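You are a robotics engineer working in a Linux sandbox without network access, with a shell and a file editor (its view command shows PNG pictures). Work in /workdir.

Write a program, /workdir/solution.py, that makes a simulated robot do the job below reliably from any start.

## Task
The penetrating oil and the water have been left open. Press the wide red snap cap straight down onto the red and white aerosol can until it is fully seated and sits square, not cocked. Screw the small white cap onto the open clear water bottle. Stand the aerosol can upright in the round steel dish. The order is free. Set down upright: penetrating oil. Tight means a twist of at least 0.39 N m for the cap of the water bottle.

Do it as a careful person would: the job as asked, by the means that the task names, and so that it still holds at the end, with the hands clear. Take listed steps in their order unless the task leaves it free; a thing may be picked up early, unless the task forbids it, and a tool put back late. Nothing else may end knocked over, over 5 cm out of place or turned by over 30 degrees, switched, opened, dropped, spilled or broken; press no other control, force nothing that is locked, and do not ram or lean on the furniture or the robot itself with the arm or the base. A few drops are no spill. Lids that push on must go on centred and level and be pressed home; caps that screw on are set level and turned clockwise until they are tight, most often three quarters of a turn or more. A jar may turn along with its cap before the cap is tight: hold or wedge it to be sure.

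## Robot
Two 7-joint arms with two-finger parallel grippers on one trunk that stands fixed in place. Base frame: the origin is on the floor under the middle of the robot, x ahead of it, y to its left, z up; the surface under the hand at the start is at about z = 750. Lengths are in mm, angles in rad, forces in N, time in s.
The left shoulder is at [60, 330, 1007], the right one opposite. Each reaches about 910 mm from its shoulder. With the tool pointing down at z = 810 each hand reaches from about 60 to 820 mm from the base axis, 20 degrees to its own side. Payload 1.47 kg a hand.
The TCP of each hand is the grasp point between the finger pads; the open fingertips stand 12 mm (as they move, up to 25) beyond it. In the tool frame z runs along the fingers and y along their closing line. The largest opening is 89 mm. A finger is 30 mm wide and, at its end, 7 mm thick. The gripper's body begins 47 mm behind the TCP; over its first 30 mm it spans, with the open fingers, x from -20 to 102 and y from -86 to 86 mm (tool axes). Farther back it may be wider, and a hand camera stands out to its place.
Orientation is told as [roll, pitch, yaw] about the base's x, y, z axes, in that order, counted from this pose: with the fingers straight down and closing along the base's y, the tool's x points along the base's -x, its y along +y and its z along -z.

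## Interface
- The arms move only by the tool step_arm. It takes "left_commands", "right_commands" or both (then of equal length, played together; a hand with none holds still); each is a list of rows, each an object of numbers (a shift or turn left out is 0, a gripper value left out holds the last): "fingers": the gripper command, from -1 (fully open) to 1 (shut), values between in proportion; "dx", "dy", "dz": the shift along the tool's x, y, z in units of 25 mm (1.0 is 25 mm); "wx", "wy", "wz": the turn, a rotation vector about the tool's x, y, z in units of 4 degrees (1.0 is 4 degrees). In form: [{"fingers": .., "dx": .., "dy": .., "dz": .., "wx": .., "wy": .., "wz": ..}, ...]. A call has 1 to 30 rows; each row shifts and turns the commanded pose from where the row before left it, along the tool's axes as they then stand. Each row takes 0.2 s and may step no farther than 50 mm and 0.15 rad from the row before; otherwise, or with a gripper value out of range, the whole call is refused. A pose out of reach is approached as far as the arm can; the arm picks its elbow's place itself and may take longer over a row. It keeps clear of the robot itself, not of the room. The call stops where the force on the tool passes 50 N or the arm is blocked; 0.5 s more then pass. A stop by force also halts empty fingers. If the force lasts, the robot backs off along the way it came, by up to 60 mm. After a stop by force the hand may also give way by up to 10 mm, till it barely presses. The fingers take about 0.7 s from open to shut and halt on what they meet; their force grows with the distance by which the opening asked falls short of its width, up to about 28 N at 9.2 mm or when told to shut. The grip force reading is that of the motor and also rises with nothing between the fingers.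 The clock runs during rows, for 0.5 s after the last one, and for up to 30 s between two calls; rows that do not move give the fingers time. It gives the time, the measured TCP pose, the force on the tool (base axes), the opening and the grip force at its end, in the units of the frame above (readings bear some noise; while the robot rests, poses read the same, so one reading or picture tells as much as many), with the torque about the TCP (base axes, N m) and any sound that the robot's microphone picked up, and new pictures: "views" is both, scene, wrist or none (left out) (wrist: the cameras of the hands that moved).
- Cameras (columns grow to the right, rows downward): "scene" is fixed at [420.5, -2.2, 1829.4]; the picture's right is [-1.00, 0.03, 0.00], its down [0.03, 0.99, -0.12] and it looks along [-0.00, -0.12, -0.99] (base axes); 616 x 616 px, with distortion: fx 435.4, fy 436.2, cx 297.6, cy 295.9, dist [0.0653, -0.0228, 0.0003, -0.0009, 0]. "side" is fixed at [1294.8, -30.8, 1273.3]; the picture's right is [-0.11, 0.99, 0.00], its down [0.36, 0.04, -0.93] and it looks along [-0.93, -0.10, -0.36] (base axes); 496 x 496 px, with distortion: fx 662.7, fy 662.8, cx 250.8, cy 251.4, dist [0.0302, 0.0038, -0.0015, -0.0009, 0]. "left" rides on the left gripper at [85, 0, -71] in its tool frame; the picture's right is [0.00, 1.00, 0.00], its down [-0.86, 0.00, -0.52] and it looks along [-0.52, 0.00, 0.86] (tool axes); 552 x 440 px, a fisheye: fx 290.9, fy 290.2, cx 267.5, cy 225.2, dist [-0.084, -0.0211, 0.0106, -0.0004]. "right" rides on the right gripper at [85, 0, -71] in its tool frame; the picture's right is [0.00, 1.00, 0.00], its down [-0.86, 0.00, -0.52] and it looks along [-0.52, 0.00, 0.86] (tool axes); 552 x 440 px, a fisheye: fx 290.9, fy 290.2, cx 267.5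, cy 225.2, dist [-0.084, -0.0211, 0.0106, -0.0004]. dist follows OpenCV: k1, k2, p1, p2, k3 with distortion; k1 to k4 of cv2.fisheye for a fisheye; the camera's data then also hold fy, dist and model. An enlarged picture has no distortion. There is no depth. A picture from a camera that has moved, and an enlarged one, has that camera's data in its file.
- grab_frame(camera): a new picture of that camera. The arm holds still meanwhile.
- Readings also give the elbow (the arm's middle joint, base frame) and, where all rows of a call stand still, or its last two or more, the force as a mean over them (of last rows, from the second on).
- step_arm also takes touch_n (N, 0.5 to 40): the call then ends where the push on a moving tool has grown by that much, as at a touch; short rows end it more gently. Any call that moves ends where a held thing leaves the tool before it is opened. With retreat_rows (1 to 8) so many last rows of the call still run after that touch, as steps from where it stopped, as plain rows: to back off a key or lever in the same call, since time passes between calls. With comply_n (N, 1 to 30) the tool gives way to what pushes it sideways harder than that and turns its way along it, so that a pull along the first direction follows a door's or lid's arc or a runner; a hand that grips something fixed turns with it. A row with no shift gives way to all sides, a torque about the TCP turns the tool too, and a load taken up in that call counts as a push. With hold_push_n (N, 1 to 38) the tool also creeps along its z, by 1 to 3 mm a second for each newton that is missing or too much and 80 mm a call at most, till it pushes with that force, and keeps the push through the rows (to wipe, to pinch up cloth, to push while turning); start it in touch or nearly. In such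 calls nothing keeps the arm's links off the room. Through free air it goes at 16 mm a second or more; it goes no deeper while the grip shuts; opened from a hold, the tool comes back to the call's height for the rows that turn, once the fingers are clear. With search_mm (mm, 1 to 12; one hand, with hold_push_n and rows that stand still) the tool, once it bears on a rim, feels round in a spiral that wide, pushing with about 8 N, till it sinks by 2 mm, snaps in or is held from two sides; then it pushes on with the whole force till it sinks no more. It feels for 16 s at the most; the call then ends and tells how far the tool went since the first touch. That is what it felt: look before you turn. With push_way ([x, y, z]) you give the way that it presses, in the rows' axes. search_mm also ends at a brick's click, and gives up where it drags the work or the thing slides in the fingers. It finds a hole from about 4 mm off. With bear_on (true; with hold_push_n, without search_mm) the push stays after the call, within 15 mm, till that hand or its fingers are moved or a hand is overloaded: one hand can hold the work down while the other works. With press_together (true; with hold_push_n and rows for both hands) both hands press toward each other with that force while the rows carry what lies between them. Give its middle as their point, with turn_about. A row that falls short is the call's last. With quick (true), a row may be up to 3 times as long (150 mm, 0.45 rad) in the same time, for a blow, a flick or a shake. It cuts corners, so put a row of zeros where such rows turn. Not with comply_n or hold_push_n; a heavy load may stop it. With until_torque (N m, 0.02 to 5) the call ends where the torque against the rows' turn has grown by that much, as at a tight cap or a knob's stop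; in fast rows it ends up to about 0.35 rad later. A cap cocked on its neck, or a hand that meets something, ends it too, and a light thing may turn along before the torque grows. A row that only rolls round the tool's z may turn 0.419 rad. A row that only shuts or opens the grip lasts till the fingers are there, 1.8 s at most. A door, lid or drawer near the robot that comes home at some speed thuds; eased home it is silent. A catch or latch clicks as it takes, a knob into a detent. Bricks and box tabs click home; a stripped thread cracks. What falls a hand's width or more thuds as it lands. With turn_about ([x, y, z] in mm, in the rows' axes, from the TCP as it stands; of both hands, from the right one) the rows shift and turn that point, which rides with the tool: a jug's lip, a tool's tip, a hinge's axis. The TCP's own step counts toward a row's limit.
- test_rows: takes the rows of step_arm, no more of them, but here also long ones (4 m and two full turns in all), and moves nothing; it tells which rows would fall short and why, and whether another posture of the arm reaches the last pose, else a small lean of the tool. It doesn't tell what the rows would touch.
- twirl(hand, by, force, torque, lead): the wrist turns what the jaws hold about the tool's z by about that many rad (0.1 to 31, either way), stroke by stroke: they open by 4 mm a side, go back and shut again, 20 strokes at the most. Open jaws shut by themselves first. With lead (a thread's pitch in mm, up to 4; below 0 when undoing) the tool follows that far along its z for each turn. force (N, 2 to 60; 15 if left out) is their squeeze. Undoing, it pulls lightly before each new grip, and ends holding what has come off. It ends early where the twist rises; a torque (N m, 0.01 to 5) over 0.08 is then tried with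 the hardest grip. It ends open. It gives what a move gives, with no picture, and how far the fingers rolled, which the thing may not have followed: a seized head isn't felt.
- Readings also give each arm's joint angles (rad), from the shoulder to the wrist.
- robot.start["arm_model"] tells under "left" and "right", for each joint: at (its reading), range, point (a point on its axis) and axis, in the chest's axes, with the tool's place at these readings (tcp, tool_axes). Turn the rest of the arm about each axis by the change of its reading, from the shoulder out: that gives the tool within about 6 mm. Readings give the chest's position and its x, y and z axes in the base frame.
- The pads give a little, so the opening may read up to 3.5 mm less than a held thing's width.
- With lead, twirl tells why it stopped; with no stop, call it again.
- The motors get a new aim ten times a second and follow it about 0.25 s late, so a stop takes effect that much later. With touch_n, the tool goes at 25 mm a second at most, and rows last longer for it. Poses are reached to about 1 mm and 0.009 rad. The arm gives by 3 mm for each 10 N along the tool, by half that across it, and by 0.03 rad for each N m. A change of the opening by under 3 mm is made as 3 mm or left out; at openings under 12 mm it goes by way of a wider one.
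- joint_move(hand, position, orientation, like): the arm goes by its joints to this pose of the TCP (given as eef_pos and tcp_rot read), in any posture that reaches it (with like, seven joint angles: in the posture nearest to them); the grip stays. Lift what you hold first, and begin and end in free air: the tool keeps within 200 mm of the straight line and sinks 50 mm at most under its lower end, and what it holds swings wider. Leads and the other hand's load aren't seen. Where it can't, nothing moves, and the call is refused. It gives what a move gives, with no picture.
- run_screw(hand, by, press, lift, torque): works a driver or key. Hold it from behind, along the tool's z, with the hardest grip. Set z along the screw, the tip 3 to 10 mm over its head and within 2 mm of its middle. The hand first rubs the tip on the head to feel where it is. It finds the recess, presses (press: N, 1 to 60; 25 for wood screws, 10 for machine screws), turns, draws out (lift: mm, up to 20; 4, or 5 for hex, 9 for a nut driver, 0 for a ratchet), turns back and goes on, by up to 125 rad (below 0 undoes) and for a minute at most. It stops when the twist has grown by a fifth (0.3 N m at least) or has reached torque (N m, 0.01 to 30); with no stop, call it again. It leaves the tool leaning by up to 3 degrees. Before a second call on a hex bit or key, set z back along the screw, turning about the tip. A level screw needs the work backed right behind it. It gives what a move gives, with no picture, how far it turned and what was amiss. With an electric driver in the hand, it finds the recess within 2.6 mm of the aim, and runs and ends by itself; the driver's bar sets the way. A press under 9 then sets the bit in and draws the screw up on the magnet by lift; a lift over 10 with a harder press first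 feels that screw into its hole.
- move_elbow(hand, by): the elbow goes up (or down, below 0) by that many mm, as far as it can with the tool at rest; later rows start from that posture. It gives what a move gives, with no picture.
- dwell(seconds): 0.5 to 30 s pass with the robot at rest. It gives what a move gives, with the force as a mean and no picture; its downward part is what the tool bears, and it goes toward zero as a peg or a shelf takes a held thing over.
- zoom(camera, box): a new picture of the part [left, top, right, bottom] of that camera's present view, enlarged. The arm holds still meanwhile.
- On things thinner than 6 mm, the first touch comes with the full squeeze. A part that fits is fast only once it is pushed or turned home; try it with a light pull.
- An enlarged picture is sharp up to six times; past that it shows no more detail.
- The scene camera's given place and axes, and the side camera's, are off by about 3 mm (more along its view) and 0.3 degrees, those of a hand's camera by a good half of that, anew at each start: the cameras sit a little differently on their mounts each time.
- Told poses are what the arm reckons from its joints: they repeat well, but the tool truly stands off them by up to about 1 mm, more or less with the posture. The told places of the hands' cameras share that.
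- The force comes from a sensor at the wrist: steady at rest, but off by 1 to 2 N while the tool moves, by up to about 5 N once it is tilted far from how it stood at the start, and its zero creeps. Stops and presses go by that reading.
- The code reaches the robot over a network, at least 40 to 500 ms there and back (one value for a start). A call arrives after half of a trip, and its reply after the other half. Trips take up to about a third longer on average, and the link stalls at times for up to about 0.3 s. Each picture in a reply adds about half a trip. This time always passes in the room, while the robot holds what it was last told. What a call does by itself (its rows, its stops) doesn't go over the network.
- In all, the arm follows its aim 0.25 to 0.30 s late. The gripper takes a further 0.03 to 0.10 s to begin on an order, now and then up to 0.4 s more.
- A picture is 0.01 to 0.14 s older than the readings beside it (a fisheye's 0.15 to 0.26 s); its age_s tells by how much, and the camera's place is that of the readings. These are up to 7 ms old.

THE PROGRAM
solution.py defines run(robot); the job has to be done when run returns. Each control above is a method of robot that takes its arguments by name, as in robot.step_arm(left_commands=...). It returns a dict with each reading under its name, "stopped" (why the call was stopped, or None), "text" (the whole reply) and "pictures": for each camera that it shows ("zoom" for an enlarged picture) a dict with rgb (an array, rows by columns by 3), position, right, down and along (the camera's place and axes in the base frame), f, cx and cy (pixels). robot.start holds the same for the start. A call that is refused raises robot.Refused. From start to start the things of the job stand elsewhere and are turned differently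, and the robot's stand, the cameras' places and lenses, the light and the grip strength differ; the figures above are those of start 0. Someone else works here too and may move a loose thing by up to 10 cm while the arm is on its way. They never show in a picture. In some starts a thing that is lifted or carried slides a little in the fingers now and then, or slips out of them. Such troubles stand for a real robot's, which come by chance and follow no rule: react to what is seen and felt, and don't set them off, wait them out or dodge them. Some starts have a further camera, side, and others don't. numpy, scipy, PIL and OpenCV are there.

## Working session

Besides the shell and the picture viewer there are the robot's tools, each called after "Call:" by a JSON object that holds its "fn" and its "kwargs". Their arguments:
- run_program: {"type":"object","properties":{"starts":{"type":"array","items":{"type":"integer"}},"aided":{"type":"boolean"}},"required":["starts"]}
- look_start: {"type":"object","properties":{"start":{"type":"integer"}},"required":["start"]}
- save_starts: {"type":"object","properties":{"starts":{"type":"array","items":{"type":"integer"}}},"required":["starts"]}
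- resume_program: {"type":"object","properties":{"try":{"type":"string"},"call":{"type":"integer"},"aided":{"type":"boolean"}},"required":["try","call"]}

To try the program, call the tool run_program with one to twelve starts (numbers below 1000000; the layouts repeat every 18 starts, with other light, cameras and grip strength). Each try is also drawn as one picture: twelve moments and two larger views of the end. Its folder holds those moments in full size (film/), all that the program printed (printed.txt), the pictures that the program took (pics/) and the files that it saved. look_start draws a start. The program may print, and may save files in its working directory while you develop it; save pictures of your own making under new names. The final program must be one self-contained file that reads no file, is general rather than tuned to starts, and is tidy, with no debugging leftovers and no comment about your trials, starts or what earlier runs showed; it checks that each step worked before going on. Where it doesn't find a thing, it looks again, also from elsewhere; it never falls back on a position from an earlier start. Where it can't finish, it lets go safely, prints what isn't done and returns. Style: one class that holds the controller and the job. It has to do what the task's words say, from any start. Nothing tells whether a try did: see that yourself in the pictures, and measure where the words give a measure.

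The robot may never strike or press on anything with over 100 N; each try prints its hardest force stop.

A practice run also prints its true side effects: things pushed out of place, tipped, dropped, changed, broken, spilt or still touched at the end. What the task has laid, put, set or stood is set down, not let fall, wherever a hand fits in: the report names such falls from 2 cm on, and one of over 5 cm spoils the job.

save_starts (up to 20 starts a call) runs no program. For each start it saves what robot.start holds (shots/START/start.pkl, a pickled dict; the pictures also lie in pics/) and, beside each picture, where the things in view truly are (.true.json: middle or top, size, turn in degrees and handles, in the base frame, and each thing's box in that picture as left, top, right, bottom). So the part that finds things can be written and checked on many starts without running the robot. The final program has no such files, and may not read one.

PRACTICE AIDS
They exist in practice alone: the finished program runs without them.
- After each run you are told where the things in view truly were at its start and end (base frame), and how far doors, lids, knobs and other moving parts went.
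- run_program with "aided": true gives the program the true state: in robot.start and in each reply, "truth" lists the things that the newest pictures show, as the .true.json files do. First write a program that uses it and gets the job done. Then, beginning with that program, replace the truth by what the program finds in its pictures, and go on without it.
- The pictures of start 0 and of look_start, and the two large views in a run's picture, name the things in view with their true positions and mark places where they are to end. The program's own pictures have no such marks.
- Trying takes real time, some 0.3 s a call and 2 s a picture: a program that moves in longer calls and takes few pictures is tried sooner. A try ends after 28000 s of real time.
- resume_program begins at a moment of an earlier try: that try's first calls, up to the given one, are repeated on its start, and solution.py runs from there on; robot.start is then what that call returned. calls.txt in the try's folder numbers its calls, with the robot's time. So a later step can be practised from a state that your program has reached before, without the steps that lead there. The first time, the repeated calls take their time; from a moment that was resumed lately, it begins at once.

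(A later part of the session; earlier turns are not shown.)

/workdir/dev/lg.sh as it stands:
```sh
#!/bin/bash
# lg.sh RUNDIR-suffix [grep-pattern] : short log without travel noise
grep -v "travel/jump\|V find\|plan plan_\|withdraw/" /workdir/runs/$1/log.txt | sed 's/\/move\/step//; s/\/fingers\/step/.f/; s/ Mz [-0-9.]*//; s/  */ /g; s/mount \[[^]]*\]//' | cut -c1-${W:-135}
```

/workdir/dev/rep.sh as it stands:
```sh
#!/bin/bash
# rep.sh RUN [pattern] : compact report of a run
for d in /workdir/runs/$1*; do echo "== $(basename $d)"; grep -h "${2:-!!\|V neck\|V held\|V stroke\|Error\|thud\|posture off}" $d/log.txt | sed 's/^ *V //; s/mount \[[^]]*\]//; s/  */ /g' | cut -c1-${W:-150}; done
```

```bash
cd /workdir
for s in 226 228; do echo "#### $s"; dev/lg.sh 023_start$s | grep -m1 -B16 -A6 "!! .*blocked" | cut -c1-150; done; W=170 dev/rep.sh 023_start226 'V fetch\|V survey\|!!' | head -24
```

```text
#### 226
117 [227.1] press_lid r [738.4, -149.5, 956.1] F [0.9, 0.6, 5.3] w 0.0 22.0 
 ~ lid [737, -152, 902] 29 -78
118 [228.7] press_lid r [739.2, -149.3, 955.4] F [-0.5, -0.1, 8.1] w 0.0 22.2 
119 [230.3] press_lid r [739.5, -149.2, 955.1] F [-0.4, 0.1, 10.2] w 0.0 21.8 
120 [231.9] press_lid r [739.4, -149.1, 955.0] F [0.0, 0.2, 12.2] w 0.0 21.8 
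121 [233.4] press_lid r [739.3, -149.2, 954.9] F [1.4, 0.3, 14.0] w 0.0 22.3 
122 [234.9] press_lid r [739.2, -149.3, 954.9] F [0.2, 0.0, 17.3] w 0.0 21.8 
123 [236.4] press_lid r [739.1, -149.5, 954.6] F [-0.6, -0.3, 19.4] w 0.0 22.0 
124 [237.9] press_lid r [739.0, -149.7, 954.5] F [0.8, 0.2, 21.3] w 0.0 22.2 
125 [239.5] press_lid r [738.9, -149.8, 954.5] F [-0.5, -0.3, 24.5] w 0.0 22.5 
126 [241.0] press_lid r [739.3, -149.9, 954.3] F [-0.7, -1.2, 26.4] w 0.0 21.7 
127 [242.5] press_lid r [739.9, -149.9, 954.2] F [-1.1, -1.4, 28.3] w 0.0 21.8 
128 [244.0] press_lid r [740.0, -149.9, 954.0] F [-1.1, -2.2, 31.2] w 0.0 22.1 
129 [245.6] press_lid r [739.8, -149.9, 954.0] F [0.4, -2.7, 32.9] w 0.0 22.5 
130 [247.1] press_lid r [739.7, -149.9, 953.9] F [1.6, -2.4, 35.5] w 0.0 21.6 
131 [249.2] press_lid r [740.4, -149.8, 954.5] F [-0.5, -0.1, 3.3] w 0.0 22.6 stopped in row 3 (right hand): the arm was blocked; the c
!! the right hand was stopped in row 3 (right hand): the arm was blocked; the commanded pose is now the measured one
 ~ can [719, -154, 834] 6 -134
 ~ lid [732, -149, 907] 20 -51
133 [252.6] attempt r [740.2, -149.5, 975.5] F [0.0, 0.3, 0.4] w 88.9 0.1 
 ~ can [719, -145, 831] 0 -133
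 ~ lid [728, -146, 904] 9 -59
 V survey dish(316,-81)0.76 capped bottle(330,191)0.81 capped can(744,-151)0.57
#### 228
117 [182.1] press_lid r [793.7, -16.5, 955.6] F [0.4, 0.4, 9.9] w 0.0 21.8 
118 [183.3] press_lid r [793.7, -16.3, 955.6] F [-0.1, 0.2, 11.9] w 0.0 21.9 
119 [184.5] press_lid r [793.9, -16.0, 955.5] F [-0.1, 0.0, 13.5] w 0.0 21.6 
 ~ lid [794, -17, 904] 11 -53
120 [185.7] press_lid r [793.9, -15.7, 955.4] F [0.6, 0.5, 15.9] w 0.0 21.3 
 ~ lid [794, -17, 904] 12 -53
121 [186.9] press_lid r [793.7, -15.6, 955.4] F [-1.1, 0.4, 17.8] w 0.0 21.4 
 ~ lid [794, -17, 904] 11 -53
122 [188.1] press_lid r [793.6, -15.6, 955.3] F [0.5, 1.2, 19.1] w 0.0 21.6 
 ~ lid [794, -17, 904] 12 -53
123 [189.3] press_lid r [794.0, -15.5, 955.3] F [-0.5, 1.7, 21.3] w 0.0 21.8 
 ~ lid [795, -17, 904] 12 -53
124 [190.5] press_lid r [794.1, -15.6, 955.2] F [0.3, 2.0, 22.9] w 0.0 22.5 
125 [191.7] press_lid r [793.9, -15.7, 955.2] F [0.9, 2.3, 25.3] w 0.0 22.3 
126 [193.3] press_lid r [794.3, -15.5, 955.6] F [0.1, -0.4, 2.3] w 0.0 22.5 stopped in row 3 (right hand): the arm was blocked; the com
 ~ lid [795, -17, 904] 13 -54
!! the right hand was stopped in row 3 (right hand): the arm was blocked; the commanded pose is now the measured one
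 ~ lid [795, -16, 904] 13 -53
128 [195.8] attempt r [794.6, -15.7, 974.0] F [0.0, -0.4, -0.3] w 88.9 0.1 
 V survey dish(287,-108)0.84 capped bottle(312,123)0.87 capped can(808,-12)0.51
149 [219.2] press_lid r [807.7, -11.8, 975.8] F [0.0, -0.3, -0.2] w 88.9 0.1 
 V inspect right capped can 0.57 err [14.8, 3.9, 7.0] miss [-9.54 -2.44 0. ]  #28
151 [220.8] press_lid.f r [807.7, -11.8, 976.6] F [-0.2, -0.4, -0.4] w 0.0 22.3 
== 023_start226
survey dish(292,-80)0.75 cap(454,-22)0.97 bottle(306,192)0.86 lid(514,-142)0.81 can(716,-149)0.64
fetch cap right 6.6 [34. 0.] > [36. 0.] [460. -21.] > [313. 194.] lift 208
survey dish(297,-76)0.76 capped bottle(311,196)0.81 lid(519,-139)0.81 can(722,-147)0.65
fetch lid right 4.1 [-42. 35.] > [-33. 35.] [ 519. -139.] > [ 722. -147.] lift 181
!! the right hand was stopped in row 3 (right hand): the arm was blocked; the commanded pose is now the measured one
survey dish(316,-81)0.76 capped bottle(330,191)0.81 capped can(744,-151)0.57
!! the right hand was stopped in row 3 (right hand): the arm was blocked; the commanded pose is now the measured one
survey dish(299,-75)0.76 capped bottle(313,197)0.81 capped can(729,-142)0.54
!! the right hand was stopped in row 3 (right hand): the arm was blocked; the commanded pose is now the measured one
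survey dish(300,-76)0.76 capped bottle(314,196)0.81 can(801,504)0.52[0.0, -1.0, 0.0]
!! the lid is nowhere to be seen
survey dish(300,-76)0.76 capped bottle(314,196)0.81 can(801,504)0.53[0.0, -1.0, 0.0]
!! the capped can is nowhere to be seen
survey dish(300,-76)0.75 capped bottle(314,196)0.81 can(802,504)0.52[0.0, -1.0, 0.0]
!! the lid is nowhere to be seen
survey dish(300,-76)0.76 capped bottle(314,196)0.81 can(966,-375)0.54
!! the capped can is nowhere to be seen
survey dish(300,-76)0.76 capped bottle(314,196)0.83 can(686,393)0.50[-0.9, -0.4, 0.0]
!! the lid is nowhere to be seen
survey dish(300,-76)0.76 capped bottle(314,196)0.82 can(966,-376)0.54
!! the capped can is nowhere to be seen
survey dish(300,-76)0.76 capped bottle(314,196)0.82 can(800,505)0.54[0.1, -1.0, 0.0]
!! the lid is nowhere to be seen
```

```bash
cd /workdir; dev/lg.sh 023_start226 | sed -n '/fetch lid/,/^118 /p' | cut -c1-140; echo; dev/lg.sh 023_start228 | sed -n '/V held lid/,/^117 /p' | cut -c1-140 | head -40; dev/rep.sh 023 'V held lid\|V inspect.* can ' | grep -v "^inspect.*capped can.*XX" | cut -c1-100 | head -90
```

```text
 V fetch lid right 4.1 [-42. 35.] > [-33. 35.] [ 519. -139.] > [ 722. -147.] lift 181
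93 [181.5] fetch.f r [309.9, -519.9, 1136.9] F [-0.1, 0.1, 0.4] w 88.5 0.1 
97 [189.8] travel r [583.9, -118.9, 949.4] F [-0.4, 0.3, 0.7] w 88.5 0.0 
98 [195.6] creep r [519.3, -138.5, 850.0] F [-0.1, 0.2, 0.6] w 88.5 0.0 
 V inspect right lid 0.89 err [0.5, 0.9, -0.2] miss [1.14 0.06 0. ]  #19
100 [197.6] fetch r [520.3, -137.9, 850.0] F [-0.2, 0.1, 0.5] w 88.5 0.0 
101 [201.3] creep r [520.3, -137.6, 780.6] F [-0.2, 0.2, 0.6] w 88.5 0.1 
102 [203.3] grip.f r [520.1, -137.1, 781.3] F [-0.5, -0.5, 4.0] w 59.1 24.7 
 ~ lid [522, -139, 773] 0 -90
103 [206.0] fetch r [651.5, -101.1, 961.9] F [-0.4, 0.1, 0.4] w 59.1 24.1 
 ~ lid [654, -102, 953] 0 -81
 ~ lid [653, -102, 953] 0 -81
 V inspect right can 0.59 err [0.1, 1.8, -0.5] miss [-3.3 2.82 0. ]  #20
 V held lid 0.88 err [1.6, -0.0, 0.1] slid [ 2.24 -0.84 2.24] #21
105 [208.1] set_onto r [716.3, -141.9, 958.0] F [-0.4, 0.8, 0.8] w 59.1 24.8 
 ~ lid [718, -143, 949] 0 -81
106 [209.2] lower r [716.5, -142.6, 949.0] F [-0.3, 0.3, 0.5] w 62.3 28.8 
 ~ lid [718, -144, 941] 0 -81
107 [213.1] lower r [717.5, -143.3, 911.5] F [0.4, 0.2, 1.5] w 66.1 28.3 stopped in row 15 (right hand): the force on the tool changed 
 ~ lid [719, -144, 904] 0 -81
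 V held lid 0.96 err [1.8, 0.0, 4.6] slid [ 5.64 -1.2 -2.6 ] #22
109 [215.1] close_can.f r [717.3, -142.1, 911.2] F [-0.3, 0.2, 0.6] w 88.9 0.0 
 ~ can [718, -145, 831] 0 -133
 ~ lid [738, -152, 902] 30 -77
110 [216.8] press_lid r [717.5, -143.0, 976.5] F [-0.4, 0.2, 0.3] w 88.9 0.1 
 V inspect right capped can 0.54 err [23.2, -6.9, 7.0] miss [21.06 -7.7 0. ]  #23
112 [219.1] press_lid.f r [717.4, -142.9, 976.3] F [-0.4, 0.2, 0.4] w 0.0 22.8 
113 [220.9] press_lid r [738.1, -149.4, 969.3] F [-0.4, 0.4, 0.7] w 0.0 22.8 
114 [222.0] lower r [738.2, -149.3, 966.8] F [-0.6, 0.4, 0.6] w 0.0 22.7 
115 [224.1] lower r [738.7, -149.5, 956.4] F [-0.3, 0.3, 1.0] w 0.0 22.7 stopped in row 6 (right hand): the force on the tool changed b
 ~ lid [737, -152, 902] 29 -78
116 [225.6] press_lid r [738.9, -149.4, 955.9] F [0.1, 0.3, 3.2] w 0.0 22.4 
 ~ lid [738, -152, 902] 29 -78
117 [227.1] press_lid r [738.4, -149.5, 956.1] F [0.9, 0.6, 5.3] w 0.0 22.0 
 ~ lid [737, -152, 902] 29 -78
118 [228.7] press_lid r [739.2, -149.3, 955.4] F [-0.5, -0.1, 8.1] w 0.0 22.2 

 V held lid 0.90 err [2.7, 1.1, -0.7] slid [ 3.4 -0.84 2.96] #21
102 [163.7] set_onto r [780.1, -17.4, 958.1] F [-0.6, -0.1, 0.1] w 58.9 25.3 
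 ~ lid [781, -16, 950] 0 -30
103 [164.5] lower r [779.6, -18.0, 948.9] F [0.2, -0.4, -0.3] w 62.7 28.5 
 ~ lid [781, -17, 941] 0 -30
104 [168.1] lower r [781.7, -17.7, 911.5] F [0.8, -1.2, 0.8] w 66.1 28.3 stopped in row 15 (right hand): the force on the tool changed 
 ~ lid [782, -17, 904] 1 -30
 ~ lid [782, -17, 905] 1 -30
 V held lid 0.94 err [3.1, 1.3, 3.4] slid [ 6. -1.2 -2. ] #22
106 [169.2] close_can.f r [780.1, -17.2, 911.8] F [0.0, -0.1, -0.5] w 88.9 0.1 
 ~ lid [794, -18, 904] 11 -53
107 [170.4] press_lid r [781.2, -17.3, 976.5] F [-0.3, -0.2, -0.1] w 88.9 0.1 
 V inspect right capped can 0.56 err [13.8, 2.5, 7.0] miss [13.26 -0.34 0. ]  #23
109 [172.0] press_lid.f r [781.2, -17.2, 976.5] F [-0.3, 0.0, -0.1] w 0.0 22.3 
110 [173.4] press_lid r [793.2, -17.1, 969.9] F [-0.2, -0.3, -0.1] w 0.0 22.5 
111 [174.2] lower r [793.2, -17.0, 966.2] F [0.0, -0.3, -0.2] w 0.0 22.4 
112 [176.1] lower r [793.4, -16.4, 956.2] F [-0.4, -0.4, 0.6] w 0.0 22.8 stopped in row 6 (right hand): the force on the tool changed b
113 [177.3] press_lid r [792.9, -16.6, 956.0] F [-0.2, 0.5, 2.9] w 0.0 21.6 
 ~ lid [794, -18, 904] 10 -53
114 [178.5] press_lid r [793.6, -16.4, 956.0] F [-0.6, 0.0, 4.7] w 0.0 21.8 
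 ~ lid [794, -18, 904] 11 -53
115 [179.7] press_lid r [794.3, -16.1, 955.7] F [-0.4, 0.1, 6.2] w 0.0 22.0 
116 [180.9] press_lid r [793.9, -16.2, 955.6] F [0.7, 0.7, 8.6] w 0.0 21.7 
117 [182.1] press_lid r [793.7, -16.5, 955.6] F [0.4, 0.4, 9.9] w 0.0 21.8 
== 023_start218
inspect right can 0.63 err [1.4, -0.7, -0.5] miss [-0.96 -0.2 0. ] #19
held lid 0.92 err [2.0, 0.7, -1.8] slid [-1.32 1.56 2.96] #20
held lid 0.94 err [2.9, 1.8, 2.3] slid [ 2.76 2.4 -1.32] #21
inspect right capped can 0.74 err [2.4, 1.5, 7.0] miss [-1. -0.78 0. ] #22
inspect right capped can 0.70 err [0.6, -1.2, 7.0] miss [ 1.2 -0.48 0. ] #27
inspect right capped can 0.61 err [-1.6, 1.5, 7.0] miss [-2.76 1.74 0. ] #32
== 023_start219
inspect right can 0.61 err [-0.3, -0.4, -0.5] miss [-1.14 -0.06 0. ] #23
held lid 0.89 err [1.8, -1.1, -0.2] slid [0.24 1.2 2.24] #24
held lid 0.95 err [2.6, -1.2, 3.9] slid [ 3.04 1.2 -1.76] #25
inspect right capped can 0.70 err [0.7, -1.3, 7.0] miss [0. 0.06 0. ] #26
inspect right capped can 0.66 err [-0.9, -0.7, 7.0] miss [ 0.6 -0.34 0. ] #31
inspect right capped can 0.71 err [-0.2, -1.7, 7.0] miss [-0.54 0.36 0. ] #36
== 023_start220
inspect right can 0.66 err [-3.0, 0.4, -0.5] miss [-2.26 1.96 0. ] #13
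held lid 0.84 err [-2.0, 0.3, -5.6] slid [-2.36 1.2 4.24] #14
held lid 0.87 err [0.1, -1.8, 0.4] slid [ 1.64 1.2 -1.76] #15
inspect right capped can 0.69 err [-0.8, -0.5, 7.0] miss [ 1.2 -0.9 0. ] #16
inspect right capped can 0.71 err [-1.4, -2.4, 7.0] miss [-1.74 -3.3 0. ] #42
== 023_start222
inspect right can 0.54 err [2.8, -0.2, -0.5] miss [4.36 1.44 0. ] #24
held lid 0.87 err [-0.2, -0.4, 2.2] slid [-0.12 1.2 1.52] #25
held lid 0.90 err [-0.9, 0.6, 7.4] slid [ 3.04 0.84 -3.4 ] #26
held lid 0.91 err [-1.2, -0.3, 6.5] slid [ 2.92 1.2 -2.92] #27
held lid 0.91 err [-1.3, -0.1, 7.0] slid [ 2.8 0.84 -3.16] #28
held lid 0.91 err [-0.6, 0.2, 6.0] slid [ 1.88 0. -2.24] #29
held lid 0.91 err [-0.4, -0.0, 7.2] slid [ 3.16 0.84 -3.16] #30
inspect right can 0.54 err [3.2, -1.0, -0.5] miss [ 4.96 -0.54 0. ] #40
held lid 0.88 err [-0.5, -0.0, 2.7] slid [0.68 1.56 0.24] #41
held lid 0.89 err [-0.7, 0.1, 7.3] slid [ 3.4 0.48 -4.72] #42
held lid 0.91 err [-0.3, -0.1, 6.8] slid [ 3.04 0.48 -4.36] #43
held lid 0.90 err [-0.5, 0.0, 6.1] slid [ 2.8 0.48 -3.64] #44
held lid 0.89 err [-0.7, -0.4, 7.2] slid [ 3.52 0.48 -4.72] #45
held lid 0.89 err [-0.8, -0.7, 6.2] slid [ 3.96 0.84 -4.32] #46
inspect right can 0.54 err [2.2, 0.8, -0.5] miss [2.44 1.62 0. ] #56
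held lid 0.88 err [-0.9, -0.0, 1.8] slid [-0.48 0.84 0.48] #57
held lid 0.91 err [-0.8, 0.2, 6.7] slid [ 2.92 0.48 -4.12] #58
inspect right capped can 0.60 err [-0.5, -0.0, 7.0] miss [-0.66 1.2 0. ] #59
inspect right capped can 0.67 err [-0.4, 0.1, 7.0] miss [-0.9 -2.8 0. ] #64
inspect right capped can 0.71 err [0.4, 1.2, 7.0] miss [-0.06 0.36 0. ] #69
== 023_start224
inspect right can 0.71 err [0.8, -1.4, -0.5] miss [ 0.42 -2.1 0. ] #29
held lid 0.94 err [0.8, 0.6, 0.3] slid [-0.48 -0.36 -0.36] #30
held lid 0.93 err [1.8, 0.8, 3.7] slid [ 2.36 -0.36 -3.44] #31
inspect right capped can 0.73 err [0.2, -0.4, 7.0] miss [-0.64 1. 0. ] #32
inspect left capped can 0.70 err [-1.0, -0.3, 7.0] miss [0. 0.3 0. ] #37
inspect left capped can 0.70 err [-1.3, -0.9, 7.0] miss [-1.26 -0.36 0. ] #42
== 023_start225
inspect right can 0.61 err [1.8, -0.7, -0.5] miss [-1.14 -0.54 0. ] #52
held lid 0.89 err [4.4, -1.1, 1.4] slid [ 2.28 -0.48 0.92] #53
held lid 0.93 err [4.8, -1.1, 5.5] slid [ 5.4 -0.84 -3.4 ] #54
inspect right capped can 0.59 err [18.8, -4.8, 7.0] miss [16.96 -4.12 0. ] #55
== 023_start226
inspect right can 0.59 err [0.1, 1.8, -0.5] miss [-3.3 2.82 0. ] #20
held lid 0.88 err [1.6, -0.0, 0.1] slid [ 2.24 -0.84 2.24] #21
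held lid 0.96 err [1.8, 0.0, 4.6] slid [ 5.64 -1.2 -2.6 ] #22
inspect right capped can 0.54 err [23.2, -6.9, 7.0] miss [21.06 -7.7 0. ] #23
inspect right capped can 0.57 err [9.3, -0.1, 7.0] miss [-16.7 6.1 0. ] #29
inspect right capped can 0.54 err [11.4, 2.6, 7.0] miss [ 0.72 -0.7 0. ] #36
== 023_start228
inspect right can 0.68 err [0.5, 2.8, -0.5] miss [-1.32 1.9 0. ] #20
held lid 0.90 err [2.7, 1.1, -0.7] slid [ 3.4 -0.84 2.96] #21
held lid 0.94 err [3.1, 1.3, 3.4] slid [ 6. -1.2 -2. ] #22
inspect right capped can 0.56 err [13.8, 2.5, 7.0] miss [13.26 -0.34 0. ] #23
inspect right capped can 0.57 err [14.8, 3.9, 7.0] miss [-9.54 -2.44 0. ] #28
inspect right capped can 0.59 err [15.1, 1.9, 7.0] miss [-0.64 -0.6 0. ] #154
== 023_start229
inspect left can 0.65 err [1.8, -0.4, -0.5] miss [-0.36 0.76 0. ] #27
held lid 0.86 err [2.2, -0.1, -1.5] slid [-0. 1.56 1.08] #28
held lid 0.93 err [4.2, 1.4, 4.1] slid [ 4.56 0.84 -3.4 ] #29
inspect left capped can 0.73 err [2.0, 0.4, 7.0] miss [-1.72 -1.26 0. ] #30
inspect right capped can 0.68 err [-0.5, 1.4, 7.0] miss [-0.06 1.68 0. ] #35
inspect left capped can 0.73 err [0.3, -1.8, 7.0] miss [-0.06 -3. 0. ] #40
== 023_start230
inspect right can 0.55 err [5.3, -0.6, -0.5] miss [3.34 0.36 0. ] #18
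held lid 0.88 err [1.9, -0.4, -0.0] slid [-0.32 -1.2 1.16] #19
held lid 0.94 err [2.7, -0.2, 4.7] slid [ 3.04 -0.48 -3.4 ] #20
inspect right capped can 0.65 err [2.1, -0.0, 7.0] miss [-0.16 -0.42 0. ] #21
inspect right capped can 0.68 err [1.1, 0.1, 7.0] miss [-3.82 -0.7 0. ] #26
inspect right capped can 0.62 err [-0.8, 1.0, 7.0] miss [-3.58 1.38 0. ] #31
== 023_start231
inspect right can 0.66 err [1.6, -1.3, -0.5] miss [-2.1 3.34 0. ] #17
held lid 0.90 err [3.8, -0.8, -0.4] slid [0.24 0.84 0.8 ] #18
held lid 0.90 err [4.6, -1.4, 4.3] slid [ 3.76 1.2 -4. ] #19
inspect right capped can 0.69 err [2.3, -1.1, 7.0] miss [-0.24 1.2 0. ] #20
inspect right capped can 0.63 err [1.0, -2.2, 7.0] miss [ 3.46 -2.8 0. ] #25
inspect left capped can 0.56 err [-2.7, 0.0, 7.0] miss [-5.02 0.9 0. ] #30
== 023_start232
inspect right can 0.70 err [0.0, 1.5, -0.5] miss [-5.14 3.46 0. ] #17
```

```bash
cd /workdir; ls dev runs | head -120; wc -l dev/job.py
```

```text
dev:
__pycache__
base.py
clut.py
ed.py
grip.py
job.py
job_v1.py
job_v2.py
kin.py
lg.sh
plan.py
prof.py
rep.sh
samp.py
shim.py
shim_stub.py
show.py
t1.py
t2.py
t3.py
t4.py
t5.py
tclut.py
terr.py
terr2.py
tfing.py
theld.py
theld2.py
tlid.py
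tmodel.py
tplan.py
tscan.py
tvis.py
wrap.py

runs:
002_start5
003_start5
004_start5
005_start23
005_start5
006_start5
007_start5
008_start5
009_start5
010_start5
011_start23
011_start41
011_start5
011_start59
011_start77
011_start95
012_start22
013_start22
016_start23
017_start144
017_start145
017_start146
017_start148
017_start150
017_start152
017_start155
017_start157
017_start159
017_start161
018_start152
019_start162
019_start163
020_start163
020_start166
020_start173
020_start179
021_start180
021_start185
021_start187
022_start188
022_start198
023_start218
023_start219
023_start220
023_start222
023_start224
023_start225
023_start226
023_start228
023_start229
023_start230
023_start231
023_start232
1222 dev/job.py
```

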